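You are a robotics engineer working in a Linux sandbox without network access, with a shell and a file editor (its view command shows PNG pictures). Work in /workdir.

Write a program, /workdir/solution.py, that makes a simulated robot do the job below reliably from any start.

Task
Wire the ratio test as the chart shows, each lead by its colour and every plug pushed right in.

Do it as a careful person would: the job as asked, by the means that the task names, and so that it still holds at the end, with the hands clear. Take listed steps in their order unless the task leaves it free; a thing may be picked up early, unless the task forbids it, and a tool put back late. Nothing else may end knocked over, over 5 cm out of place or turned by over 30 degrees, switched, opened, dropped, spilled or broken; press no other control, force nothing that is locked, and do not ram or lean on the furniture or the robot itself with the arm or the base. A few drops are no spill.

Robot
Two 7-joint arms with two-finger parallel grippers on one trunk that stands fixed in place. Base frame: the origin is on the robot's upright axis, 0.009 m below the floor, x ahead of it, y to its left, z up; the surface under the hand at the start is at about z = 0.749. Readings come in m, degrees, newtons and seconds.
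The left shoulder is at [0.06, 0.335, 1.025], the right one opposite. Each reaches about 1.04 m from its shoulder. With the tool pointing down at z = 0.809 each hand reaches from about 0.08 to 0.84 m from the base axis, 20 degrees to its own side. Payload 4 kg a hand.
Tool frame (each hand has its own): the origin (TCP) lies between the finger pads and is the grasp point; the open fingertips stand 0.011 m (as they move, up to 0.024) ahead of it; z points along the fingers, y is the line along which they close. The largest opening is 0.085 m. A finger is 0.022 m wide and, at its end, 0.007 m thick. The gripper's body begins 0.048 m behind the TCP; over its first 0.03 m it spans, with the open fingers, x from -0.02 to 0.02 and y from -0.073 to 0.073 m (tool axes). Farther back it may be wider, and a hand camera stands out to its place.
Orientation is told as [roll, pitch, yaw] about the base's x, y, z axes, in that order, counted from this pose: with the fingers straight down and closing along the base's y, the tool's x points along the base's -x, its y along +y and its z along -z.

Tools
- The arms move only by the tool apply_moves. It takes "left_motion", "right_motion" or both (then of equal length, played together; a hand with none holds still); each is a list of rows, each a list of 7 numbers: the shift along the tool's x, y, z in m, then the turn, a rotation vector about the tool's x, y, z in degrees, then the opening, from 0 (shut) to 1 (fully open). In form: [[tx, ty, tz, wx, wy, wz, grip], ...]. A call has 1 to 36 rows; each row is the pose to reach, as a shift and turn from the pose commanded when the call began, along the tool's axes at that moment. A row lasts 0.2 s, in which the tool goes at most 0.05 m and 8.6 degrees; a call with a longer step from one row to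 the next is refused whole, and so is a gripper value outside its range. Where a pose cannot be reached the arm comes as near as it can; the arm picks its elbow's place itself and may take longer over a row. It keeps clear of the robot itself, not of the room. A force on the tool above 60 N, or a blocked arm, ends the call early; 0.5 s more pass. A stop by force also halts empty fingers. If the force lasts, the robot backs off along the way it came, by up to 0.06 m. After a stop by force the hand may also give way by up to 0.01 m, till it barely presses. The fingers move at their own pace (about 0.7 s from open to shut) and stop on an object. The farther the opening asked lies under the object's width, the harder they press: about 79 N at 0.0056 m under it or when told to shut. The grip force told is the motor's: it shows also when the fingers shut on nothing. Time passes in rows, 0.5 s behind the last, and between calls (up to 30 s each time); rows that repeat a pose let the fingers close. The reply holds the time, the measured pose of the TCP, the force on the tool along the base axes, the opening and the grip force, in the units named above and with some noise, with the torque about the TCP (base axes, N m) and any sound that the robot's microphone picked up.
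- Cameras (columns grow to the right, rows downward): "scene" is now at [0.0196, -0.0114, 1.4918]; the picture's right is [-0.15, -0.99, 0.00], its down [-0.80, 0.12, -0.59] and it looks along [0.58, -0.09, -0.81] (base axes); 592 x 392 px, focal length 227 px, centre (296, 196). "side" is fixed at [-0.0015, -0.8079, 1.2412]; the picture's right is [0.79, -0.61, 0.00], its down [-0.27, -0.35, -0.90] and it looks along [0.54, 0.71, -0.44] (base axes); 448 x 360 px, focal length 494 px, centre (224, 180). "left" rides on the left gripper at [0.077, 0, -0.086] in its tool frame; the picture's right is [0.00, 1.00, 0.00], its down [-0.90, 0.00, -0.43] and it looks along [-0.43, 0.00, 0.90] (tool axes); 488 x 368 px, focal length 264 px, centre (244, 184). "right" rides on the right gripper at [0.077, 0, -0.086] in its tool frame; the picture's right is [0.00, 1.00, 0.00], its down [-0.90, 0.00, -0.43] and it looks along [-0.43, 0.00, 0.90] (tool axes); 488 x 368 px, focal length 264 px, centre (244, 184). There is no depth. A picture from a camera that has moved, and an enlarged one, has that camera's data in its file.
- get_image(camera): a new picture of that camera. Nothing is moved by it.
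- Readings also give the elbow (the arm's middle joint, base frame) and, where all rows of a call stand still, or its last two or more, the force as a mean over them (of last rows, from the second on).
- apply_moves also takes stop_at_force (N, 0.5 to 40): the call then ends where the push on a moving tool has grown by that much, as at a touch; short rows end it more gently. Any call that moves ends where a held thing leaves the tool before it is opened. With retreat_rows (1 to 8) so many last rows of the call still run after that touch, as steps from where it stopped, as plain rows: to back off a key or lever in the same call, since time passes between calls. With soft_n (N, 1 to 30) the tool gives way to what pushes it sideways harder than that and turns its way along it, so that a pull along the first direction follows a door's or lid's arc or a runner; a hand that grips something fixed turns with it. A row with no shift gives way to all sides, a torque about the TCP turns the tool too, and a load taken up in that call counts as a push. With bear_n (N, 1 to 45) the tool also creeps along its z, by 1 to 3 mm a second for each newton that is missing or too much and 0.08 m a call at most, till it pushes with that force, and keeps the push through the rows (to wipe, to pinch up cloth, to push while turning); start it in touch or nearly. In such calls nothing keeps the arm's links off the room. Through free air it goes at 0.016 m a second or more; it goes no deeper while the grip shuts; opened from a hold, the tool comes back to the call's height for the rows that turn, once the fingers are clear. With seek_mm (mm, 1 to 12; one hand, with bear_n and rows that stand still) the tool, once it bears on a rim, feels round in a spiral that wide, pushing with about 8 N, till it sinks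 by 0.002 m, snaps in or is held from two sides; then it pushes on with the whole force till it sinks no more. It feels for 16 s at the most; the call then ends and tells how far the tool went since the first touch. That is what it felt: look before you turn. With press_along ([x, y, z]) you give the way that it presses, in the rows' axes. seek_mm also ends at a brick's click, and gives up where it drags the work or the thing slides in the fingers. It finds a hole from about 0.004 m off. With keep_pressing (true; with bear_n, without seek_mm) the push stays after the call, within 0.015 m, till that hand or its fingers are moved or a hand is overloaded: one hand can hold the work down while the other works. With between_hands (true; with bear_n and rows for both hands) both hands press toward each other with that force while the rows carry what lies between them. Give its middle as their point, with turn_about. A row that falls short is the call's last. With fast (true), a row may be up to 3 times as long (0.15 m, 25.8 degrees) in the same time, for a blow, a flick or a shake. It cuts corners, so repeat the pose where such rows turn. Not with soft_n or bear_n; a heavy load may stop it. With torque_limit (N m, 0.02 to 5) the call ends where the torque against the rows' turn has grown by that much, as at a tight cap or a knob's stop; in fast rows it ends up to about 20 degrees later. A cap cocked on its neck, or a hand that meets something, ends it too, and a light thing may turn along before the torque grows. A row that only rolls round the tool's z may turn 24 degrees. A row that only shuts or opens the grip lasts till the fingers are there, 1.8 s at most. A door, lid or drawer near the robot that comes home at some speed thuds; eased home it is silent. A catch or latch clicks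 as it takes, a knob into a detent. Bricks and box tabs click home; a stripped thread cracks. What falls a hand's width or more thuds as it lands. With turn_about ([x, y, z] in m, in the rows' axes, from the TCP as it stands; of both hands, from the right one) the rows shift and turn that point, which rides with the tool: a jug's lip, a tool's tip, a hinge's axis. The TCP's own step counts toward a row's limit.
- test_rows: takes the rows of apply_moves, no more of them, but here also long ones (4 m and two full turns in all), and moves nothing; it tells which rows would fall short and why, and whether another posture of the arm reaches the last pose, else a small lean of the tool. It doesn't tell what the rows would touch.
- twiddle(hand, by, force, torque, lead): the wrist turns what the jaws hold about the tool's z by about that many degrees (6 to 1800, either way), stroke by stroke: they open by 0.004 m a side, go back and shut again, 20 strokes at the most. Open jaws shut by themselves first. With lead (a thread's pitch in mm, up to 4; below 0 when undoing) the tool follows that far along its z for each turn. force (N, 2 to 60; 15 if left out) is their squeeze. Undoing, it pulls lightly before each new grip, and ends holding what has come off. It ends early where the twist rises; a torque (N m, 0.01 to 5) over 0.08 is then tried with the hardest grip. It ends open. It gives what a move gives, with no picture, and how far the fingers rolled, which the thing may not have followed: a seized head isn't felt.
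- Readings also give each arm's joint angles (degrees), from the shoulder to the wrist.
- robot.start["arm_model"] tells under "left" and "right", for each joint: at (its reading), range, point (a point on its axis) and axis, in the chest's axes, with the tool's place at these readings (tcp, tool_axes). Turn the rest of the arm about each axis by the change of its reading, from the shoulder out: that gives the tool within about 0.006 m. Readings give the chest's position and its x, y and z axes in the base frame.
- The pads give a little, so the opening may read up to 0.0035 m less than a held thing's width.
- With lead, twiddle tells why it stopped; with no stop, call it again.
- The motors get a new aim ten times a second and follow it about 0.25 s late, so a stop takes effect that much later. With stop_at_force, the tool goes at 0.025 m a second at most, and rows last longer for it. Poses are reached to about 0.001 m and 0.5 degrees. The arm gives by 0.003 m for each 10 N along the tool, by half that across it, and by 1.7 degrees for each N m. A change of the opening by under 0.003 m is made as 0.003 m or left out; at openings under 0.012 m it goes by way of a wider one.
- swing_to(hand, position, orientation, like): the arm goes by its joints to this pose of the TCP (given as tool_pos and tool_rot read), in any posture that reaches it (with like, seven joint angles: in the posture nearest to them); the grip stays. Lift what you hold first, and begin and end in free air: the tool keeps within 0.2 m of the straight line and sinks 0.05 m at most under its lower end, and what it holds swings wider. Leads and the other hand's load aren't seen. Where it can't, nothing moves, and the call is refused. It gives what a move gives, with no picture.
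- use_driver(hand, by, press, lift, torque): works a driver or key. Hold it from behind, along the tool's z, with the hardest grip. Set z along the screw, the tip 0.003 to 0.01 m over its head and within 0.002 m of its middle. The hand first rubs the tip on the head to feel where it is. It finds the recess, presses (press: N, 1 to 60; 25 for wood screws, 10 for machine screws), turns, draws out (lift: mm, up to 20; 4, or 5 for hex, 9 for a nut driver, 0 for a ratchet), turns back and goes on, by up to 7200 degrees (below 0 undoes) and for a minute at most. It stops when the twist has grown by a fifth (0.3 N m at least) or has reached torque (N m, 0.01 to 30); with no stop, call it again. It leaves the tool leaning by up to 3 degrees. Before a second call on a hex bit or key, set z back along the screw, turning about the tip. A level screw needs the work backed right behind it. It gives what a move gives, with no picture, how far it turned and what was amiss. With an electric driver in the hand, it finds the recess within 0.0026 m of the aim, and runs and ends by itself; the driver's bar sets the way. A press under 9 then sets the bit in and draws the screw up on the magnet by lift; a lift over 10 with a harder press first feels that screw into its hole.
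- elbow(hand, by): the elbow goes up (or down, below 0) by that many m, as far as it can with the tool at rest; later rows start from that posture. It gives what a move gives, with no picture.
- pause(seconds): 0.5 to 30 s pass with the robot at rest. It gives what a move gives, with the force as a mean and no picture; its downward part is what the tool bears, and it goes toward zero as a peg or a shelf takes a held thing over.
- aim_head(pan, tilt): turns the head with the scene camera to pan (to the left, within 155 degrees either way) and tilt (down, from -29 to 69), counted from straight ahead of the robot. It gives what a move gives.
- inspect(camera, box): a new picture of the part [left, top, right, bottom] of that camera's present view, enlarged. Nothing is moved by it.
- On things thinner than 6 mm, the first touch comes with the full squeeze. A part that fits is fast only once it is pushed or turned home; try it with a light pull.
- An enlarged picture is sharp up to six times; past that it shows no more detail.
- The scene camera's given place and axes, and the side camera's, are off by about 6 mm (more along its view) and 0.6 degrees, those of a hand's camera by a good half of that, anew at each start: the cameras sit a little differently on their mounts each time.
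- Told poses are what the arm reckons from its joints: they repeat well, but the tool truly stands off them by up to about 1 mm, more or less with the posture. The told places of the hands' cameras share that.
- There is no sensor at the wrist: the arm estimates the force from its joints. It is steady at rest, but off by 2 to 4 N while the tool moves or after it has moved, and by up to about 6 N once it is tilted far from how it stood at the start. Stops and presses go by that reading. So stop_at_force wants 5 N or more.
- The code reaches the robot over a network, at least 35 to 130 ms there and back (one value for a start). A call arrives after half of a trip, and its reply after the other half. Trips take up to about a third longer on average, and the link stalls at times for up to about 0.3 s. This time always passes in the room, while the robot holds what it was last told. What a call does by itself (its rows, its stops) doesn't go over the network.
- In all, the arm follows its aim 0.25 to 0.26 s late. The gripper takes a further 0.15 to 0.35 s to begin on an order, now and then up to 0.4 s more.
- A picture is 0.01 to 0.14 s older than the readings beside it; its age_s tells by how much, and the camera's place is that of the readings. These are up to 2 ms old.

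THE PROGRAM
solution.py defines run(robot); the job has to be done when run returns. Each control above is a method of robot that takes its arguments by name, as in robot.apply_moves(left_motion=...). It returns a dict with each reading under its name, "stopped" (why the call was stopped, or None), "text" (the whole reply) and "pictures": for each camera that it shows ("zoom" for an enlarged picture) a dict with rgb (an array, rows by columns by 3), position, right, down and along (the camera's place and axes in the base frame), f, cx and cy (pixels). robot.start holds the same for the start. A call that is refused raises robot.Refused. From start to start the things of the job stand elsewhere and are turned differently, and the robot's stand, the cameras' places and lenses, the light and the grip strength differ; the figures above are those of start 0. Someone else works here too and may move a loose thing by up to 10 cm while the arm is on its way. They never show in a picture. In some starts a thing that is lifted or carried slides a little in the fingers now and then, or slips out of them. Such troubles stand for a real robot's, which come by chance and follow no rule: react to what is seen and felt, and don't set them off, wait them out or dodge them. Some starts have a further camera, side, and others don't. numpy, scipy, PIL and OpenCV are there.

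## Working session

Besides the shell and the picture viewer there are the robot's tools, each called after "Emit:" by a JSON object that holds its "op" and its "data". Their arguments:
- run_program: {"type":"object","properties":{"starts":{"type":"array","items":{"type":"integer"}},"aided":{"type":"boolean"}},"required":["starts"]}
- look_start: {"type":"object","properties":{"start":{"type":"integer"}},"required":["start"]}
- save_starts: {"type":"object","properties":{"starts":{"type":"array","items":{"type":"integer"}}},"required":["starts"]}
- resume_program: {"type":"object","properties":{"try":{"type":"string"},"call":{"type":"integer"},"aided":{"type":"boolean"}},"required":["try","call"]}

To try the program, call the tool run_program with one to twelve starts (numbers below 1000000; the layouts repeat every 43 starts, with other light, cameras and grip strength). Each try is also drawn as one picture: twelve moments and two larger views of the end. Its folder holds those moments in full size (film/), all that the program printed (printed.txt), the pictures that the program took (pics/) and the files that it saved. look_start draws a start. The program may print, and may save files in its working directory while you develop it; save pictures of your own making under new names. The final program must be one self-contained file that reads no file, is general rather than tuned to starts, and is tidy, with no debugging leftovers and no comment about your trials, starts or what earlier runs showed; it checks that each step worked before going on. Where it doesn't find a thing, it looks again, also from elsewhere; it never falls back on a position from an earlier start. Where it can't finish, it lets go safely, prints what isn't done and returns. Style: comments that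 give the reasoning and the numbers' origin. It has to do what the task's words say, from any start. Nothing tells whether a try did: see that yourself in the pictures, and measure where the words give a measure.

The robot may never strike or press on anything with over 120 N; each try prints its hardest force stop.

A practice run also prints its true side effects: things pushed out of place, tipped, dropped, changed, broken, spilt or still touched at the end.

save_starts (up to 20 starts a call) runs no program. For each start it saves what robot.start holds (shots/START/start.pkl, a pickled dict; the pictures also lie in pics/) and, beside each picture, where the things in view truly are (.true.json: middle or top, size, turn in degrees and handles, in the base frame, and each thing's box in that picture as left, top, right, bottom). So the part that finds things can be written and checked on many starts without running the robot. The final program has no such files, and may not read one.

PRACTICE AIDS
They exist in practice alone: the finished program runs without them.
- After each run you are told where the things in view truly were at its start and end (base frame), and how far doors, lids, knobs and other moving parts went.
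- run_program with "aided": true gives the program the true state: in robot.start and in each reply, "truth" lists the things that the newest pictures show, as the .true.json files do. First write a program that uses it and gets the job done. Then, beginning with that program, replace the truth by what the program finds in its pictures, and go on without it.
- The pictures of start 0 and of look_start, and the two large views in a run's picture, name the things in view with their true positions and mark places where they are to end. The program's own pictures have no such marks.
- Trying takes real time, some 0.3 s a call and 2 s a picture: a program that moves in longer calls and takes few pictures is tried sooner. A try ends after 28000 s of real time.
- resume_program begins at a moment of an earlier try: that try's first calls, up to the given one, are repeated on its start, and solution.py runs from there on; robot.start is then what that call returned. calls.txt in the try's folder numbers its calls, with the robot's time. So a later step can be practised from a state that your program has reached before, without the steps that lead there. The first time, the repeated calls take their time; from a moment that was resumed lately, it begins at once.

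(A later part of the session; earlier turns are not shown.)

```bash
cd /workdir && cat src/d_bench.py src/e_grip.py
```

```text
from c_arm import *  #DEV

SOCKETS = ("STANDARD S1", "STANDARD S2", "COMPARATOR NK", "COMPARATOR NL", "COMPARATOR XK",
           "COMPARATOR XL", "BURDEN OUT", "BURDEN IN", "UNDER TEST S1", "UNDER TEST S2")
SOCKET_IS_RED = [True, False, True, False, True, False, False, True, True, False]
PITCH = 0.040
# Per instrument: its sockets, and at that pitch its width, its reach in front of and behind
# the sockets, and the height of its panel (m).
INSTRUMENTS = (((0, 1), 0.115, 0.035, 0.081, 0.075), ((2, 3, 4, 5), 0.198, 0.032, 0.092, 0.066),
               ((6, 7), 0.095, 0.033, 0.082, 0.066), ((8, 9), 0.105, 0.035, 0.081, 0.075))


def print_pattern(pictures, sheet):
    """What is printed on a panel at the sheet's height, free of light and cast."""
    pattern = np.zeros(sheet.shape, np.float32)
    for picture in pictures:
        drawn, seen = sheet.draw(picture, picture.rgb[..., 1])
        logs = np.log(drawn + 15)
        fine, coarse = (cv2.GaussianBlur(logs, (0, 0), blur / sheet.cell) for blur in (0.0012, 0.004))
        pattern[seen] = np.clip(fine - coarse, -0.2, 0.2)[seen]
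    return pattern


class Instrument:
    """One of the four boxes. Its origin is the middle of its sockets; it heads away from the robot."""

    def __init__(self, spec, places, scale, pictures):
        self.numbers = spec[0]
        self.width, self.front, self.back, self.height = np.array(spec[1:]) * scale
        own = places[list(self.numbers)]
        self.origin, self.heading = own.mean(axis=0), heading_of(own[0] - own[-1]) - 90
        self.offsets = dict(zip(self.numbers, (own - self.origin) @ level(self.heading + 90)))
        self.pattern = print_pattern(pictures, self.panel(self.origin, self.heading, 0))

    def at(self, back, left, up=0.0):
        return self.origin + back * level(self.heading) + left * level(self.heading + 90) + up * UP

    def corners(self, up):
        return np.array([self.at(back, side * self.width / 2, up) for back, side in
                         ((-self.front, 1), (-self.front, -1), (self.back, -1), (self.back, 1))])

    def away(self, point):
        """The level way to this point from the nearest place on the box."""
        back, left = ((point - self.origin) @ level(self.heading + turn) for turn in (0, 90))
        nearest = self.at(np.clip(back, -self.front, self.back), np.clip(left, -self.width / 2, self.width / 2))
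        return (point - nearest) * [1, 1, 0]

    def shell(self):
        """Points on the box's rim and top, for the gripper to keep clear of."""
        top = self.corners(0.0)
        rim = [np.linspace(a, b, int(length(b - a) / 0.008)) for a, b in zip(top, np.roll(top, 1, axis=0))]
        face = np.linspace(np.linspace(top[0], top[1], 7), np.linspace(top[3], top[2], 7), 5).reshape(-1, 3)
        return np.vstack([*rim, face, face - 0.035 * UP])

    def panel(self, origin, heading, margin):
        return Sheet(origin + (self.back - self.front) / 2 * level(heading), heading,
                     self.front + self.back - 0.016 + 2 * margin, self.width - 0.016 + 2 * margin, 0.001)

    def match(self, pictures, origin, heading, reach):
        """Best fit of the panel's print within `reach` of there: (score, origin, heading)."""
        sheet = self.panel(origin, heading, reach)
        scores = cv2.matchTemplate(print_pattern(pictures, sheet), self.pattern, cv2.TM_CCORR)
        best = np.array(np.unravel_index(scores.argmax(), scores.shape))
        shift = (best - (np.array(scores.shape) - 1) / 2) * sheet.cell @ sheet.axes
        return float(scores.max() / np.square(self.pattern).sum()), origin + shift, heading

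    def shows_empty(self, number, pictures):
        """Whether the socket looks as it did before any plug was in. The likeness is over 0.95
        then, and under 0.8 with a plug of any colour in it."""
        sheet = self.panel(self.origin, self.heading, 0)
        row, column = sheet.cells(self.at(0.004, self.offsets[number])).round().astype(int)
        window = np.s_[row - 13:row + 14, column - 13:column + 14]
        return np.corrcoef(print_pattern(pictures, sheet)[window].ravel(), self.pattern[window].ravel())[0, 1] > 0.9

    def follow(self, pictures):
        """Finds the box again by its panel's print; tells whether it did. With plugs and cords
        on the panel the fit is still 0.6; at a wrong place it is under 0.3."""
        def best(origin, heading, turns, reach):
            return max((self.match(pictures, origin, heading + t, reach) for t in turns), key=lambda m: m[0])
        found = here = self.match(pictures, self.origin, self.heading, 0.0)
        if here[0] < 0.75:
            found = best(self.origin, self.heading, range(-4, 5), 0.008)
        if found[0] < 0.5:
            found = best(self.origin, self.heading, range(-42, 43, 3), 0.12)
            found = best(*found[1:], np.arange(-2, 2.1, 0.5), 0.004)
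        log("   follow", self.numbers, round(here[0], 2), round(found[0], 2), ((found[1] - self.origin) * 1e3).round(1), round(found[2] - self.heading, 1))  #LOG
        if found[0] > max(0.4, here[0] + 0.08):
            _, self.origin, self.heading = found
        return found[0] > 0.4


def adjust(sights, places, cameras):
    """Fits the sockets' places and the cameras' mounts to all sights of the sockets, each
    (camera, picture data, socket numbers, pixels). The mounts are held toward zero by their
    told errors: 6 mm and 0.6 degrees for the head, about half of that for the hands."""
    spread = np.concatenate([np.repeat([0.006, 0.0105], 3) * (1 if c.name == "scene" else 0.5) for c in cameras])

    def unpack(x):
        return x[:places.size].reshape(-1, 3), dict(zip(cameras, x[places.size:].reshape(-1, 6)))

    def misses(x):
        points, mounts = unpack(x)
        seen = [(Picture(data, mounts[camera]).project(points[numbers]) - pixels).ravel() / 0.4
                for camera, data, numbers, pixels in sights]
        flat = [np.diff(points[list(spec[0]), 2]) / 0.0002 for spec in INSTRUMENTS]
        return np.concatenate([*seen, *flat, x[places.size:] / spread])

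    fit = optimize.least_squares(misses, np.r_[places.ravel(), 0 * spread], x_scale=0.001)
    fit = optimize.least_squares(misses, fit.x, x_scale=0.001, loss="cauchy", f_scale=3.0)
    points, mounts = unpack(fit.x)
    for camera in cameras:
        camera.mount = mounts[camera]
        log(" mount", camera.name, (camera.mount[:3] * 1e3).round(1), np.degrees(camera.mount[3:]).round(2))  #LOG
    log(" rms px", (0.4 * np.sqrt(np.mean(fit.fun ** 2))).round(2), (0.4 * np.abs(fit.fun).max()).round(2), [len(s[2]) for s in sights])  #LOG
    return points, 0.4 * np.abs(fit.fun).max()


class Bench:
    """What is known of the bench: the instruments, the height of the mat, and the leads on it."""

    def __init__(self, robot, hands):
        self.robot, self.hands, self.head = robot, hands, Camera(robot, "scene")
        self.first_pictures = None  # of the boxes before any lead hung over them
        self.seated = {}  # socket number: colour of the plug that is home in it

    def aim(self, pan, tilt):
        self.robot.aim_head(pan=float(pan), tilt=float(np.clip(tilt, -29, 69)))
        self.head.take()

    def sockets_from_head(self, sheet):
        """The ten sockets from left to right, at the sheet's height, and the pictures."""
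        corners = sheet.point(list(itertools.product(*((0, n) for n in sheet.shape))))
        pictures, discs = self.head.cover(corners, 950), []
        for picture in pictures:
            for place, is_red in find_discs(picture, sheet):
                if all(length(place - other) > 0.01 for other, _ in discs):
                    discs.append((place, is_red))
        pairs = [(a, b) for a, b in itertools.permutations(discs, 2)
                 if a[1] != b[1] and a[0][1] > b[0][1] and abs(length(a[0] - b[0]) / PITCH - 1) < 0.18]
        row = [disc for pair in sorted(pairs, key=lambda pair: -pair[0][0][1]) for disc in pair]
        if [is_red for _, is_red in row] != SOCKET_IS_RED:
            raise Trouble("the ten sockets aren't all in view")
        return np.array([place for place, _ in row]), pictures

    @staticmethod
    def sight(camera, picture, places):
        """Where this picture shows the sockets. Those of one colour are 8 cm apart or more, so
        a disc within 3.5 cm of a socket's rough place is that socket."""
        low, high = places.min(axis=0), places.max(axis=0)
        sheet = Sheet((low + high) / 2, 0, *(high - low)[:2] + 0.1, 0.001)
        numbers, pixels = [], []
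        for place, is_red in find_discs(picture, sheet):
            away = np.linalg.norm(places - place, axis=1) + (np.array(SOCKET_IS_RED) != is_red)
            if away.min() < 0.035 and length(place - picture.position) < 0.0014 * picture.f:
                numbers.append(int(away.argmin()))
                pixels.append(picture.project(disc_centre(picture, place)[0]))
        return camera, picture.data, numbers, np.reshape(pixels, (-1, 2))

    def sight_by_hand(self, hand, target, turn, tilt, places):
        """The sockets as this hand's camera sees them from 24 cm off the target; nothing
        where the arm has no easy posture for that."""
        for less in (0, 15, 30):
            pose = looking_at(target, self.heading + turn, tilt - less, 0.24)
            postures = [start for _, start, _ in hand.arm.postures([pose])]
            if postures:
                hand.glide([shifted((hand.pose() + pose) / 2, 0.04 * UP), pose],
                           min(postures, key=lambda posture: length(posture - hand.joints())))
                hand.go(hand.pose())  # lets the arm settle: the picture is older than its reading
                return [self.sight(hand.camera, hand.camera.take(), places)]
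        return []

    def survey(self):
        """Finds the sockets roughly by the head, then exactly, and with them the cameras'
        mounts, from views of both hands at different turns and tilts."""
        # The sheet's height is a first guess only: a bench with low boxes on it.
        places, _ = self.sockets_from_head(Sheet([0.62, 0, 0.81], 0, 0.5, 1.15, 0.001))
        self.middle = places.mean(axis=0)
        self.heading = heading_of(places[:4].mean(axis=0) - places[6:].mean(axis=0)) - 90
        self.aim(heading_of(self.middle) / 2 + self.heading / 2, 55)
        sights = []
        for hand, out in zip(self.hands, (1, -1)):
            row = places[::out]  # from this hand's end
            for first, last, turn, tilt in ((0, 3, 50, 25), (0, 3, 0, 45), (5, 9, -15, 60), (2, 6, -55, 30), (0, 2, -50, 40)):
                sights += self.sight_by_hand(hand, row[first:last].mean(axis=0), turn * out, tilt, places)
            hand.park(shifted(hand.pose(), 0.06 * UP))
        pictures = self.head.cover(self.field(), 900)
        sights += [self.sight(self.head, picture, places) for picture in pictures]
        counts = np.bincount([n for sight in sights if sight[0] is not self.head for n in sight[2]], minlength=10)
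        places, worst = adjust(sights, places, [self.head, *(hand.camera for hand in self.hands)])
        if counts.min() < 2 or worst > 4:
            raise Trouble("the views of the sockets don't agree")
        pictures = [Picture(picture.data, self.head.mount) for picture in pictures]
        self.scale = np.mean(np.linalg.norm(places[::2] - places[1::2], axis=1)) / PITCH
        self.instruments = [Instrument(spec, places, self.scale, pictures) for spec in INSTRUMENTS]
        self.z = float(np.mean([box.origin[2] - box.height for box in self.instruments]))
        log(" scale", self.scale, "z", self.z, [(b.origin.round(4).tolist(), round(b.heading, 1)) for b in self.instruments], counts)  #LOG

    def field(self, margin=0.0):
        """Corners of the part of the bench that holds the instruments and the leads."""
        ahead, left = level(self.heading), level(self.heading + 90)
        return np.array([self.middle + back * ahead + side * (half + margin) * left + up * UP
                         for back, half, up in ((0.11 + margin, 0.42, 0.0), (-0.31, 0.46, -0.07)) for side in (1, -1)])

    def floor_sheet(self, cell):
        middle = self.middle - 0.15 * level(self.heading)
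        return Sheet([*middle[:2], self.z + PLUG_RADIUS], self.heading, 0.5, 1.05, cell)

    def box_of(self, number):
        return next(box for box in self.instruments if number in box.numbers)

    def socket(self, number):
        box = self.box_of(number)
        return box.at(0, box.offsets[number])

    def plug_shell(self, number):
        """Points round a plug that is in this socket."""
        return np.array([self.socket(number) + PLUG_RADIUS * level(angle) + up * UP
                         for angle in range(0, 360, 45) for up in (0.01, 0.03)])

    def obstacles(self):
        """Points on everything rigid that the gripper has to keep clear of."""
        return np.vstack([*(box.shell() for box in self.instruments), *map(self.plug_shell, self.seated)])

    def labels(self, pictures, sheet):
        """Colour labels of the bench top on this sheet; the instruments count as unseen."""
        merged = np.full(sheet.shape, UNSEEN, np.uint8)
        for picture in pictures:
            free = np.ones(sheet.shape, np.uint8)
            for box in self.instruments:
                corners = np.vstack([box.corners(0), box.corners(-box.height)]) - picture.position
                shadow = picture.position + corners * (sheet.middle[2] - picture.position[2]) / corners[:, 2:]
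                cv2.fillConvexPoly(free, cv2.convexHull(np.int32(sheet.cells(shadow)[:, ::-1].round())), 0)
            labels = label_colours(picture, sheet, cv2.erode(free, disc(0.005, sheet)) > 0)
            merged = np.where(labels != UNSEEN, labels, merged)
        return merged

    def from_above(self, hand, out):
        """This hand's picture of its half of the bench, from over the boxes' fronts. It shows
        what the boxes hide from the head. The lower part, with the fingers, is cut off."""
        pose = looking_at(self.middle - 0.11 * level(self.heading) + 0.19 * out * level(self.heading + 90), self.heading, 10, 0.28)
        for _, posture, _ in hand.arm.postures([pose]):
            hand.glide([pose], posture)
            hand.go(hand.pose())
            picture = hand.camera.take()
            hand.park()
            picture.rgb = picture.rgb[:int(picture.centre[1] + 0.09 * picture.f)]
            return [picture]
        return []

    def look(self, by_hands=False):
        """A new look from the head, with the hands at rest; `by_hands`, through their cameras too."""
        above = [picture for hand, out in zip(self.hands, (1, -1)) if by_hands for picture in self.from_above(hand, out)]
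        for margin in (0.0, 0.1):
            pictures = self.head.cover(self.field(margin), 900)
            if all(box.follow(pictures) for box in self.instruments):
                break
        else:
            raise Trouble("an instrument isn't to be seen any more")
        self.sheet, self.pictures, self.first_pictures = self.floor_sheet(0.001), pictures, self.first_pictures or pictures
        self.map = self.labels(above + pictures, self.sheet)
        mat = cv2.morphologyEx(np.uint8(self.map == MAT), cv2.MORPH_OPEN, disc(0.015, self.sheet))
        mat = cv2.morphologyEx(mat, cv2.MORPH_CLOSE, disc(0.021, self.sheet))  # across the leads
        patches = ndimage.label(mat)[0]
        mat = np.uint8(patches == 1 + np.bincount(patches.ravel())[1:].argmax())
        hull = cv2.fillConvexPoly(np.zeros_like(mat), cv2.convexHull(cv2.findNonZero(mat)), 1)
        self.top = cv2.erode(hull, disc(0.007, self.sheet)) > 0
        self.map[~self.top] = UNSEEN
        for number in list(self.seated):
            if self.box_of(number).shows_empty(number, pictures):
                log("   NOTE unseated", number)  #LOG
                del self.seated[number]
        dump("map", self.map)  #LOG

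    def hanging_ends(self, colour):
        """The lower ends of what hangs in this colour before the boxes, where the lines of sight
        meet the map. The boxes have the leads' colours, so on them only what has changed counts."""
        sheet, points, ahead = self.sheet, self.sheet.points(), level(self.heading)
        then, now, coloured = np.zeros((*sheet.shape, 3)), np.zeros((*sheet.shape, 3)), np.zeros(sheet.shape, bool)
        for logs, pictures in ((then, self.first_pictures), (now, self.pictures)):
            for picture in pictures:
                drawn, seen = sheet.draw(picture, cv2.GaussianBlur(picture.rgb, (0, 0), 0.8))
                logs[seen] = np.log(drawn[seen] + 15)
        for picture in self.pictures:
            coloured |= label_colours(picture, sheet, True) == colour
        near = disc(0.003, sheet)
        changed = np.maximum(now - cv2.dilate(then, near), cv2.erode(then, near) - now).max(axis=-1) > 0.25
        mask = np.where(self.map == UNSEEN, coloured & changed, self.map == colour)
        mask = cv2.morphologyEx(np.uint8(mask), cv2.MORPH_OPEN, near)
        parts, ends = ndimage.label(cv2.dilate(mask, disc(0.009, sheet)))[0] * mask, []
        for part in np.flatnonzero(np.bincount(parts.ravel()) > 100)[1:]:  # 2 cm of cord
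            cells = points[parts == part]
            cells = cells[np.linalg.norm(cells - cells[(cells @ ahead).argmin()], axis=1) < 0.03]
            place, heading = cells.mean(axis=0), heading_of(np.linalg.eigh(np.cov(cells[:, :2].T))[1][:, 1])
            box = min(self.instruments, key=lambda box: length(box.away(place)))
            # A box's upper edge shows 2 cm behind its sockets' place on the map.
            if length(box.away(place)) < 0.035 and (place - box.origin) @ ahead < 0.03 and abs(level(heading) @ level(heading_of(place))) > 0.65:
                ends.append(Piece(colour, place, heading, 1.0, False, True))
        return ends
from d_bench import *  #DEV

# A plug is picked with the camera on its cord's side and the fingers leaning 15 degrees toward
# the pin. Turned upright, it is then held from the front, with the wrist clear above the
# panels and the camera looking down past the plug at the pin and the socket.
PICK_TILT = -15.0
FIRM = 0.0035  # least bite with which a plug keeps its place under a hard push
FETCH_OPENING = 0.03  # for a plug that hangs up to 45 degrees askew between the pads


class Grip(NamedTuple):
    """A way to take a piece: the hand's pose when its fingers touch down, how far toward the
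    pin from the usual place it holds, and what speaks against it."""
    pose: np.ndarray
    slide: float
    cost: float


def opening_for(piece):
    """2 mm of room on each side of a plug. For a cord, the least that is taken up directly,
    or more where it hangs at an unknown height and so isn't quite where it shows."""
    return 0.0165 if piece.is_plug else 0.022 if piece.aloft else 0.0125


def bite(pose, piece, mat_z):
    """How far the fingertips reach past the axis of a piece that lies on the mat."""
    tcp, axes = tool_frame(pose)
    axis = piece.place + np.linspace(TAIL, SHOULDER, 30)[:, None] * level(piece.heading)
    axis[:, 2] = mat_z + (PLUG_RADIUS if piece.is_plug else CORD_RADIUS)
    x, _, z = ((axis - tcp) @ axes).T
    return float((FINGERTIP - z)[abs(x) <= PAD].max(initial=-1))


def best_grip(piece, labels, sheet, bench, gap, in_reach):
    """The grip with which the fingers get deepest beside this piece, past whatever else lies
    there, `gap` clear of the boxes and `in_reach`; or None."""
    local = Sheet(piece.place, piece.heading, 0.1, 0.08, 0.001)
    around = ndimage.map_coordinates(labels, np.moveaxis(sheet.cells(local.points()), -1, 0), order=0, cval=MAT)
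    on_axis = abs(np.arange(local.shape[1]) - local.half[1]) * local.cell < opening_for(piece) / 2 + 0.001
    around[(around == piece.colour) & on_axis] = MAT
    heights, obstacles = bench.z + heights_of(around, local), bench.obstacles()
    obstacles = obstacles[np.argsort(np.linalg.norm(obstacles - piece.place, axis=1))[:400]]
    # (turn from the piece's heading, tilt, slide); the upright ones only serve to lay it elsewhere.
    ways = [(turn, 0.0, slide) for turn in (180, 0) for slide in ((0.003, 0.015, -0.009) if piece.is_plug else (0,))]
    ways += [(180, PICK_TILT, slide) for slide in (0.0, 0.003, -0.003) if piece.is_plug]
    rolls = [roll for roll in sorted(range(-24, 25, 4), key=abs) if piece.is_plug or abs(roll) <= 8]
    grips = []
    for turn, tilt, slide in ways:
        for roll in rolls:
            pose = pose_at(piece.place + slide * level(piece.heading), piece.heading + turn, tilt, roll)
            tips = fingertips(pose, opening_for(piece))
            pose[2] += bench.z - tips[:, 2].min()
            if gripper_gap(pose, obstacles, opening_for(piece)) > gap:
                tips = fingertips(pose, opening_for(piece))
                lift = (local.sample(heights, tips) - tips[:, 2]).max()
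                pose[2] += lift
                depth = bite(pose, piece, bench.z)
                cost = 1000 * lift + abs(roll) / 5 + 60 * abs(slide) + 4 * (tilt != PICK_TILT or depth < FIRM)
                if depth > (0.001 if piece.is_plug else -0.0005):
                    grips.append(Grip(pose, slide, cost + 2 * (tilt == PICK_TILT and depth < FIRM)))
                break
    return next((grip for grip in sorted(grips, key=lambda grip: grip.cost) if in_reach(grip.pose)), None)


def rake_for(piece, bench, in_reach):
    """The pose in which the shut fingers stand on the mat between a box and a piece that lies
    too near it to be gripped, or None. Leaning 30 degrees from the box, they and their
    linkage need 13 mm of room."""
    away = min((box.away(piece.place) for box in bench.instruments), key=length)
    if length(away) > 0.06:
        return None
    way = level(heading_of(away))
    for room, side in itertools.product((0.0155, 0.019, 0.023), (1, -1)):
        behind = min(0.014, length(away) - room)
        pose = pose_at(piece.place, heading_of(way) + 90 * side, 0, 30 * side)
        tips = fingertips(pose, 0)
        pose = shifted(pose, (bench.z - tips[:, 2].min()) * UP - (behind + ((tips - piece.place) @ way).max()) * way)
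        if gripper_gap(pose, bench.obstacles(), 0) > 0.001 and in_reach(pose):
            return Grip(pose, 0.0, 300 * short(0.008, behind))
    return None


def fetch_for(end, bench, in_reach):
    """The grip that takes a hanging end, or None. How far it is from the head isn't known, so
    the fingers go along the line of sight till they are 3 mm from a box or the mat."""
    sight, obstacles = end.place - bench.head.view().position, bench.obstacles()
    places = end.place - np.arange(0, 0.12, 0.002)[:, None] * sight / length(sight)

    def clear(pose):
        tips = fingertips(pose, FETCH_OPENING)[::4]
        return (tips[:, 2].min() > bench.z + 0.003 and gripper_gap(pose, obstacles, FETCH_OPENING) > 0.002
                and all(max(length(box.away(tip)), tip[2] - box.origin[2]) > 0.003 for box in bench.instruments for tip in tips))
    for turn, tilt in itertools.product((0, 20, -20, 35, -35), (40, 25)):
        pose = next(filter(clear, (pose_at(place, heading_of(sight) + turn, tilt) for place in places)), None)
        if pose is not None and in_reach(pose):
            return Grip(pose, 0.0, 30 * length(pose[:3] - end.place) + abs(turn) / 30)
    return None


def find_pin(picture, expected):
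    """The gold pin in an enlarged picture of the held plug, where it points straight down:
    the pixel of its tip, and the row where the plug's body begins to hide it."""
    red, green, blue = np.moveaxis(cv2.GaussianBlur(np.float32(picture.rgb), (0, 0), 1.2) + 1, -1, 0)
    # Green over blue, free of cast and shade: about 0.3 on the pin, under 0.1 on its mirror image
    # in the panel, none on the print, the discs or the fingers.
    blue *= np.median(green / blue)
    gold = np.clip(((green - blue) / (green + blue + 40) - 0.05) / 0.13, 0, 1)
    gold *= np.clip((green / red - 0.35) / 0.15, 0, 1)  # not a red plug
    gold = ndimage.grey_closing(gold, (1, 21))  # down its middle the pin mirrors the socket's disc
    half = round(PIN_RADIUS * picture.f / length(expected - picture.position))
    core, side = cv2.blur(gold, (2 * half - 7, 1)), cv2.blur(gold, (7, 1))
    left, right = np.roll(side, half + 6, axis=1), np.roll(side, -half - 6, axis=1)
    # The tip is where a bar that is no wider than the pin ends; a yellow plug or cord is wider.
    bar = cv2.blur(core - 0.35 * (left + right) - 0.3 * np.maximum(left, right), (1, half))
    ending = np.roll(bar, half // 2, axis=0) - 0.5 * np.roll(cv2.blur(core, (1, 5)), -4, axis=0)
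    u, v = picture.project(expected).round().astype(int)
    window = np.zeros(gold.shape, bool)
    window[max(v - 8 * half, 2 * half):v + 8 * half, max(u - half, 0):u + half] = True
    row, column = np.unravel_index((ending * window).argmax(), gold.shape)
    if ending[row, column] < 0.3:
        return None
    on = (core - np.minimum(left, right))[:, column] > 0.4 * core[row - half // 2, column]
    runs = ndimage.label(ndimage.binary_closing(on, np.ones(5)))[0]
    rows = np.flatnonzero(on & (runs == runs[row - half // 2]))
    if not half / 2 < len(rows) < 7 * half:
        return None
    end = gold[rows[-1] - half:rows[-1], column - half - 4:column + half + 5].mean(axis=0)
    middle = column + np.average(np.arange(-half - 4, half + 5), weights=end)
    log("   pin", round(float(ending[row, column]), 2), int(u), int(v), round(middle, 1), rows[-1], rows[0])  #LOG
    mark(picture, [(middle, rows[-1]), (middle, rows[0])])  #LOG
    return np.array([middle, rows[-1] + 0.5]), rows[0] - 0.5


def find_ring(picture, near, scale, is_red):
    """The bright metal ring of a red or a black socket within 7 mm of `near`, or None."""
    sheet = Sheet(near, 0, 0.026, 0.026, 0.0002)
    red, green, _ = cv2.split(np.log(sheet.draw(picture, cv2.GaussianBlur(picture.rgb, (0, 0), 1))[0] + 15))
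    redness = np.median(ring_means(red - green, sheet.cell, 0.004, 0.006, 12), axis=0)
    hole, ring, rim = (ring_means(green, sheet.cell, a * scale, b * scale, 12)
                       for a, b in ((0.0015, 0.0021), (0.0025, 0.003), (0.0035, 0.0045)))
    score = np.sort(ring - np.maximum(hole, rim), axis=0)[2:8].mean(axis=0)
    score[(np.linalg.norm(sheet.points() - near, axis=-1) > 0.007) | ((redness > 0.35) != is_red)] = 0
    log("   ring", score.max().round(2))  #LOG
    if score.max() < 0.15:
        return None
    return sheet.point(ndimage.center_of_mass(np.clip(score - 0.7 * score.max(), 0, None)))


class Held:
    """How a plug sits in the fingers. The pads keep it in the tool's x-z plane, where it can
    slide along itself, lie deeper or shallower, and turn."""

    def __init__(self, hand, scale, slide, depth):
        self.hand, self.scale = hand, scale
        self.state, self.aside = np.array([slide, depth, 0.0]), 0.0

    def local(self, along, across=0.0, state=None):
        """A point of the plug from the TCP in tool axes; `across` counts away from the hand."""
        slide, depth, turn = self.state if state is None else state
        angle = np.radians(turn - PICK_TILT)
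        axis, normal = np.array([-np.cos(angle), 0, np.sin(angle)]), np.array([np.sin(angle), 0, np.cos(angle)])
        return [0, self.aside, GRIP] + (along * self.scale + slide) * axis + (across * self.scale + depth) * normal

    def tip(self):
        tcp, axes = self.hand.frame()
        return tcp + axes @ self.local(TIP)

    def upright(self, tip, heading):
        """The hand's pose that has the plug point straight down with its tip there."""
        pose = pose_at([0, 0, 0], heading, 90 + PICK_TILT - np.clip(self.state[2], -6, 18))
        tcp, axes = tool_frame(pose)
        return shifted(pose, tip - tcp - axes @ self.local(TIP))

    def assume_tipped(self):
        """The body hides the pin of a plug that was picked with its tail held up by the cord.
        That takes a turn of about 16 degrees, and its tip lay on the mat then."""
        if self.state[2] == 0:
            self.state += [0, PLUG_RADIUS - PIN_RADIUS - TIP * np.sin(np.radians(16)), 16]

    def measure(self, picture, touch):
        """Updates the plug's place from a close picture; tells whether the pin shows in it. The
        length of pin that shows gives the turn, and then the tip's row the slide. `touch` is the
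        hand's frame when the tip last stood on a panel, and that panel's height; it adds the depth."""
        seen = find_pin(picture, self.tip())
        tcp, axes = self.hand.frame()
        size = length(self.tip() - picture.position) / picture.f

        def misses(state):
            def row(along, across):
                return picture.project(tcp + axes @ self.local(along, across, state))[1]
            out = list((state - self.state) / [0.0015, 0.0008, 5.0])
            if seen is not None:
                out += [(row(TIP - 0.0005, -0.0013) - seen[0][1]) * size / 0.0001,
                        (row(SHOULDER, -PLUG_RADIUS) - seen[1]) * size / 0.0003]
            if touch is not None:
                tcp_then, axes_then, panel = touch
                out.append(((tcp_then + axes_then @ self.local(TIP, 0, state))[2] - panel) / 0.0001)
            return out
        self.state = optimize.least_squares(misses, self.state, x_scale=[0.001, 0.001, 1]).x
        if seen is not None:
            self.aside += (seen[0][0] - picture.project(self.tip())[0]) * size
        log("   held", (self.state * [1e3, 1e3, 1]).round(1), round(self.aside * 1e3, 1), np.round(misses(self.state)[3:], 1))  #LOG
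        if self.hand.width() < 0.008 or np.any(np.abs(self.state) > [0.009, 0.011, 28]):
            raise Trouble("the plug has slid too far in the fingers")
        return seen is not None
```

```bash
cd /workdir && head -330 src/f_job.py
```

```text
from e_grip import *  #DEV

WIRING = {RED: (0, 2), BLACK: (1, 3), YELLOW: (4, 8), BLUE: (7, 9), WHITE: (5, 6)}
TETHER = 0.27  # how far from a seated plug the shortest lead's other plug can lie, with slack
CAREFUL = 0.075  # the longest swing with a lead in the hand: a box that it drags stays near its place
STEPS = 50     # five for each plug; one or two are usual


class Step(NamedTuple):
    """Something that could be done next with `piece`. The `action` is to "plug" it into socket
    `number`, to "hoist" its whole lead free before that, to "pull" its lead away from the place
    `stuck`, to "rake" it away from a box, or to "fetch" it down from one."""
    cost: float
    action: str
    piece: Piece
    grip: Grip = None
    number: int = None
    stuck: np.ndarray = None


class Plan(NamedTuple):
    """How a step is done: by which hand, beginning in which posture, and with which pose and
    posture over the socket. A hand that doesn't get there lays the plug down for the other."""
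    cost: float
    step: Step
    hand: Hand
    start: np.ndarray
    over: np.ndarray = None
    posture: np.ndarray = None


class Entry(NamedTuple):
    """A way to push a plug into a socket: the hand, its pose and posture over the socket, its
    turn from head-on, and the sockets whose plugs would be in its way."""
    hand: Hand
    over: np.ndarray
    posture: np.ndarray
    strain: float
    turn: float
    blockers: set


class Job:
    def __init__(self, robot):
        self.robot = robot
        self.hands = [Hand(robot, "left"), Hand(robot, "right")]
        self.bench = Bench(robot, self.hands)
        self.entries = {}  # a socket's place: all ways into it
        self.snapped = {}  # socket number: whether the plug in it was heard to go home
        self.tried = []  # pieces that were gone for without a plug going home

    def free_sockets(self, colour):
        return [number for number in WIRING[colour] if number not in self.bench.seated]

    def anchors(self, colour):
        return [self.bench.socket(number) for number in WIRING[colour] if number in self.bench.seated]

    # ---- what to do next

    def doubt(self, piece):
        """What speaks against going for this piece: that it hardly looks like one (plugs score
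        over 0.6, other things less), or that it was gone for in vain."""
        near = 0.015 if piece.is_plug else 0.035
        again = sum(other.colour == piece.colour and length(other.place - piece.place) < near for other in self.tried)
        return 50 * short(0.6, piece.score) + 5 * again

    def grip_for(self, piece):
        return best_grip(piece, self.bench.map, self.bench.sheet, self.bench, 0.005, self.in_reach)

    def lies_on_top(self, plugs):
        """Whether the cord shows unbroken from one plug to the other."""
        parts = ndimage.label(self.bench.map == plugs[0].colour, np.ones((3, 3)))[0]
        cells = [self.bench.sheet.cells(plug.place).round().astype(int) for plug in plugs]
        one, other = (set(parts[row - 4:row + 5, column - 4:column + 5].ravel()) for row, column in cells)
        return bool(one & other - {0})

    def steps_for(self, colour):
        """What could be done next for this lead."""
        bench, free = self.bench, self.free_sockets(colour)
        plugs = find_plugs(bench.map, bench.sheet, colour, bench.top)
        log(COLOURS[colour], [(p.place[:2].round(3).tolist(), round(p.heading), round(p.score, 2)) for p in plugs[:3]])  #LOG
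        plugs = sorted(sorted(plugs, key=self.doubt)[:len(free)], key=lambda plug: -plug.place @ level(bench.heading + 90))
        grips = [self.grip_for(plug) for plug in plugs]
        sound = [grip is not None and self.doubt(plug) < 9 for plug, grip in zip(plugs, grips)]
        steps = []
        for (k, plug), (j, number) in itertools.product(enumerate(plugs), enumerate(free)):
            if grips[k] is None:
                continue
            # A lead that is twisted round another one would end up linked with it, and a dragged
            # plug lands under others. So unless the lead lies on top and its other plug can stay
            # where it is, the first plug is lifted till all of the lead hangs free.
            hoist = len(free) == 2 and not (
                len(plugs) == 2 and sound[1 - k] and self.lies_on_top(plugs)
                and length((bench.socket(number) - plugs[1 - k].place)[:2])
                < max(TETHER, length(plugs[0].place - plugs[1].place) - 0.11))
            steps.append(Step(grips[k].cost + self.doubt(plug) + 7 * hoist + (j != k) + 50 * self.shuts_out(number),
                              "hoist" if hoist else "plug", plug, grips[k], number))
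        if not any(sound):
            steps += self.pulls_for(colour, plugs)
            for end in bench.hanging_ends(colour):
                grip = fetch_for(end, bench, self.in_reach)
                if grip is not None:
                    steps.append(Step(10 + self.doubt(end) + grip.cost, "fetch", end, grip, stuck=end.place))
        delay = self.delay(colour)
        return [step._replace(cost=step.cost + delay) for step in steps]

    def pulls_for(self, colour, plugs):
        """Where no plug of a lead can be seen or taken, one is pulled out by the cord, or raked out."""
        bench, anchors = self.bench, self.anchors(colour)
        # Only what lies before the sockets: cords that show farther back arch high over the boxes.
        before = (bench.sheet.points() - bench.middle) @ level(bench.heading) < 0.03
        cords = find_cords(bench.map, bench.sheet, colour, bench.top & before)
        plugs = [plug for plug in plugs if plug.score > 0.5]
        if not cords + plugs:
            return []
        start = (anchors or [np.mean([piece.place for piece in cords + plugs], axis=0)])[0]
        stuck = max(plugs or cords, key=lambda end: length(end.place - start)).place
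        steps = []
        for piece in cords + plugs:
            # Near its seated plug a cord is still on its way down.
            cost = (self.doubt(piece) + 20 * abs(length(piece.place - stuck) - 0.04)
                    + sum(150 * short(0.12, length(piece.place - anchor)) for anchor in anchors))
            grip, rake = None if piece.is_plug else self.grip_for(piece), rake_for(piece, bench, self.in_reach)
            if grip is not None:
                steps.append(Step(5 + cost + grip.cost, "pull", piece, grip, stuck=stuck))
            if rake is not None:
                steps.append(Step(7 + cost + rake.cost, "rake", piece, rake))
        return steps

    def covered(self, colour):
        """How often this lead passes under loose ones, which it would lift: its cord shows in
        that many more parts than it has together with them."""
        labels = self.bench.map
        own = labels == colour
        others = np.isin(labels, [other for other in WIRING if other != colour and self.free_sockets(other)])
        joined = ndimage.binary_dilation(own, iterations=2, mask=~others)
        apart, together = ((np.bincount(ndimage.label(mask)[0][own], minlength=1) > 100).sum()
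                           for mask in (joined, joined | others))
        return max(0, apart - together)

    def delay(self, colour):
        """What speaks for leaving this lead till later."""
        failures = sum(piece.colour == colour for piece in self.tried)
        if self.anchors(colour):  # a half-wired lead lies in every other one's way
            return 2 * failures + (14 if self.covered(colour) else -22)
        # A lead that spans free sockets may sag onto them.
        first, last = sorted(WIRING[colour])
        spanned = sum(number not in self.bench.seated for number in range(first + 1, last))
        return 0.7 * failures + 1.0 * spanned

    # ---- ways of the hand

    def raised(self, pose, height):
        return np.r_[pose[:2], self.bench.z + height, pose[3:]]

    def look_pose(self, pose):
        """Where the hand's camera looks straight down on what this pose would grip;
        for fingers that point at a box's wall, 8 cm short of it."""
        if pose[4] > 0:
            return shifted(pose, -0.08 * tool_frame(pose)[1][:, 2])
        look = self.raised(pose_at(pose[:3] - 0.025 * level(pose[3]), pose[3], 10), 0.09)
        obstacles = self.bench.obstacles()
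        while gripper_gap(look, obstacles) < 0.008:
            look = shifted(look, 0.01 * UP)
        return look

    def ways_to_take(self, hand, pose):
        """The postures in which this hand can look, grip in this pose and lift."""
        return hand.arm.postures([self.look_pose(pose), pose, self.raised(pose, 0.05)])

    def in_reach(self, pose, hands=None):
        return any(any(self.ways_to_take(hand, pose)) for hand in hands or self.hands)

    def all_ways_in(self, number):
        bench = self.bench
        for turn in range(-72, 73, 8):
            home = pose_at(bench.socket(number) + SHOULDER * UP, bench.box_of(number).heading + turn, 90 + PICK_TILT)
            over, wide = shifted(home, 0.066 * UP), home + [0, 0, 0, 4 * np.sign(turn), 0, 0]
            blockers = {other for other in range(len(SOCKETS)) if turn and gripper_gap(wide, bench.plug_shell(other)) < 0.002}
            if turn == 0 or gripper_gap(wide, np.vstack([box.shell() for box in bench.instruments])) > 0.002:
                for hand in self.hands:
                    for strain, posture, _ in hand.arm.postures([over, home], 1.0):
                        yield Entry(hand, over, posture, strain, turn, blockers)

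    def ways_in(self, number):
        """The ways that are left into this socket; the awkward ones only if there is no other."""
        place = tuple(self.bench.socket(number))
        if place not in self.entries:
            self.entries[place] = list(self.all_ways_in(number))
        ways = [way for way in self.entries[place] if way.blockers.isdisjoint(self.bench.seated)]
        return [way for way in ways if way.strain < EASY] or ways

    def shuts_out(self, number):
        """Whether a plug in this socket would block every way into another one."""
        others = (self.ways_in(other) for other in range(len(SOCKETS)) if other not in (number, *self.bench.seated))
        return any(ways and all(number in way.blockers for way in ways) for ways in others)

    def takers(self, number):
        """The hands that could put a plug into this socket."""
        ways = [] if number is None else self.ways_in(number)
        return [hand for hand in self.hands if any(way.hand is hand for way in ways)] or self.hands

    def in_front(self, pose):
        """The nearest place from which the hand can go sideways without running into the leads
        that are in: at this height their loops stand out 8 cm at most before the sockets."""
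        ahead = level(self.bench.heading)
        lane = min(box.origin @ ahead for box in self.bench.instruments) - 0.11
        return self.raised(shifted(pose, -short(pose[:3] @ ahead, lane) * ahead), 0.16)

    def plans_for(self, step):
        """Head-on is the best way into a socket: the neighbours' cords are farthest then."""
        plugging, laying = [], []
        for hand in self.hands:
            ways = [] if step.number is None else [way for way in self.ways_in(step.number) if way.hand is hand]
            for strain, start, end in self.ways_to_take(hand, step.grip.pose):
                cost = step.cost + strain ** 2 + 0.1 * length(start - hand.rest_joints)
                laying.append(Plan(cost + 3, step, hand, start))
                plugging += [Plan(cost + way.strain ** 2 + abs(way.turn) / 50 + 0.2 * length(way.posture - end),
                                  step, hand, start, way.over, way.posture) for way in ways]
        return plugging or laying

    def next_plan(self):
        """The best thing to do next, or None."""
        plans = []
        steps = [step for colour in WIRING if self.free_sockets(colour) for step in self.steps_for(colour)]
        for step in sorted(steps, key=lambda step: step.cost)[:6]:
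            plans += self.plans_for(step)
        plan = min(plans, key=lambda plan: plan.cost, default=None)
        if plan: step = plan.step; log("  plan", COLOURS[step.piece.colour], step.number, {"hoist": "H", "rake": "R", "fetch": "F"}.get(step.action, "") + plan.hand.side[0], round(step.cost, 1), step.grip.pose[[0, 1]].round(2), step.grip.pose[3:].round(), plan.over is not None and round(plan.over[3]))  #LOG
        return plan

    # ---- taking and laying down

    def approach(self, plan):
        """Brings the hand down to where it looks at the piece, from above the leads' arches."""
        look = self.look_pose(plan.step.grip.pose)
        plan.hand.glide([self.raised(look, 0.24), look], plan.start)
        return look

    def pick(self, plan):
        """Looks at the piece from close by, feels down beside it and shuts the fingers on it.
        Returns it as found and the grip."""
        bench, hand, piece, pose = self.bench, plan.hand, plan.step.piece, plan.step.grip.pose
        look = self.approach(plan)
        hand.opening = opening_for(piece)
        hand.go(look)
        sheet = Sheet(piece.place, pose[3], 0.14, 0.14, 0.0005)
        labels = bench.labels([hand.camera.take()], sheet)
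        labels[bench.sheet.sample(bench.top, sheet.points()) < 0.5] = UNSEEN
        dump("near", labels)  #LOG
        close = np.linalg.norm(sheet.points() - piece.place, axis=-1) < 0.03
        found = (find_plugs if piece.is_plug else find_cords)(labels, sheet, piece.colour, close)
        # What hangs in the air shows in another place from here than from the head.
        astray = distances(bench.map != piece.colour, bench.sheet)
        found = [other._replace(aloft=bench.sheet.sample(astray, [other.place])[0] > 0.004)
                 for other in found if length(other.place - piece.place) < 0.03]
        if not found:
            raise Trouble("it isn't where it seemed to lie")

        def unwound(goal):
            return np.r_[goal[:3], look[3] + wrap(goal[3] - look[3]), goal[4:]]

        def in_reach(goal):
            return abs(wrap(goal[3] - look[3])) < 90 and hand.arm.strain(hand.joints(), [look, unwound(goal)])[0] < 1.1
        options = [(other, best_grip(other, labels, sheet, bench, 0.001, in_reach)) for other in found]
        options = [(grip.cost + 3 * other.aloft + 50 * short(0.6, other.score) + 100 * length(other.place - piece.place),
                    other, grip) for other, grip in options if grip is not None]
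        if not options:
            raise Trouble("there is no room for the fingers")
        _, seen, grip = min(options, key=lambda option: option[0])
        log("   near", ((seen.place - piece.place)[:2] * 1e3).round(), round(wrap(seen.heading - piece.heading)), round(seen.score, 2), grip and (grip.pose[4:], grip.slide, round(float(grip.cost), 1)))  #LOG
        if seen.aloft: log("   NOTE aloft")  #LOG
        hand.opening = opening_for(seen)
        down = shifted(unwound(grip.pose), (bench.z - fingertips(grip.pose, hand.opening)[:, 2].min()) * UP)
        back = -tool_frame(down)[1][:, 2] * [1, 1, 0] * (down[5] != 0)
        hand.go(shifted(down, 0.06 * UP + 0.02 * back), shifted(down, 0.035 * UP), step=0.015)
        hand.creep(shifted(down, 0.018 * UP))
        hand.go(shifted(down, 0.017 * UP))
        if not hand.feel(0.033, 8, step=0.003):
            raise Trouble("the fingers didn't find the mat")
        log("   touch", round((hand.pose()[2] - down[2]) * 1e3, 1))  #LOG
        # Bearing down a little, the fingers follow the mat, or slip off a cord, as they shut.
        width = hand.fingers(0.0, sink=0.002)
        log("   touch", round((hand.pose()[2] - down[2]) * 1e3, 1), width)  #LOG
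        if width < (0.008 if piece.is_plug else EMPTY):
            raise Trouble("the fingers shut on nothing")
        return seen, grip._replace(pose=hand.pose())

    def rake(self, plan):
        """Sets the shut fingers down behind the piece and draws them 9 cm away from the box. They
        may come to stand on the piece, so they feel down again once they have rolled off it."""
        hand, pose = plan.hand, plan.step.grip.pose
        way = level(heading_of(-tool_frame(pose)[1][:, 2]))
        self.approach(plan)
        hand.fingers(0.0)
        hand.go(shifted(pose, 0.07 * UP + 0.04 * way), step=0.015)
        hand.creep(shifted(pose, 0.02 * UP))
        for distance in (0.012, 0.078):
            if not hand.feel(0.033, 6, step=0.003) or hand.pose()[2] > pose[2] + 0.014:
                raise Trouble("the fingers didn't find the mat")
            log("   NOTE rake", round((hand.pose()[2] - pose[2]) * 1e3, 1))  #LOG
            hand.go(shifted(hand.pose(), distance * way), step=0.005, stop_at_force=10)
        hand.go(shifted(hand.pose(), 0.03 * UP - 0.008 * way), step=0.01)

    def fetch(self, plan):
        """Takes a lead's end that hangs down a box and lays it on the mat."""
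        hand, pose = plan.hand, plan.step.grip.pose
        before = self.approach(plan)
        hand.fingers(FETCH_OPENING)
        hand.send(list(between([before, pose], 0.004, 8)), stop_at_force=7)
        spy("comb", hand)  #LOG
        if hand.fingers(0.0) < EMPTY:
            raise Trouble("the fingers shut on nothing")
        hand.creep(0.75 * pose + 0.25 * before)
        self.lay_down(plan, plan.step.piece, pose)

    def cramped(self, places):
        """What speaks against a plug lying at these places: the bench's edge or a box near by."""
        bench = self.bench
        edge = bench.sheet.sample(distances(bench.top, bench.sheet), places)
        boxes = np.linalg.norm((places[:, None] - bench.obstacles())[..., :2], axis=-1).min(axis=1)
        return (30 * short(0.035, edge) + 4 * short(0.06, edge) + 30 * short(0.06, boxes) + 4 * short(0.09, boxes)
                + 30 * short(0.05, (bench.middle - places) @ level(bench.heading)))

    def overstretch(self, piece, places, reach):
        """How far these places lie beyond what the piece's lead allows, if it is plugged in."""
        return sum((short(np.linalg.norm((places - anchor)[:, :2], axis=1), max(reach, length((piece.place - anchor)[:2])))
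                    for anchor in self.anchors(piece.colour)), np.zeros(len(places)))

    def pulls(self, piece, pose, stuck):
```

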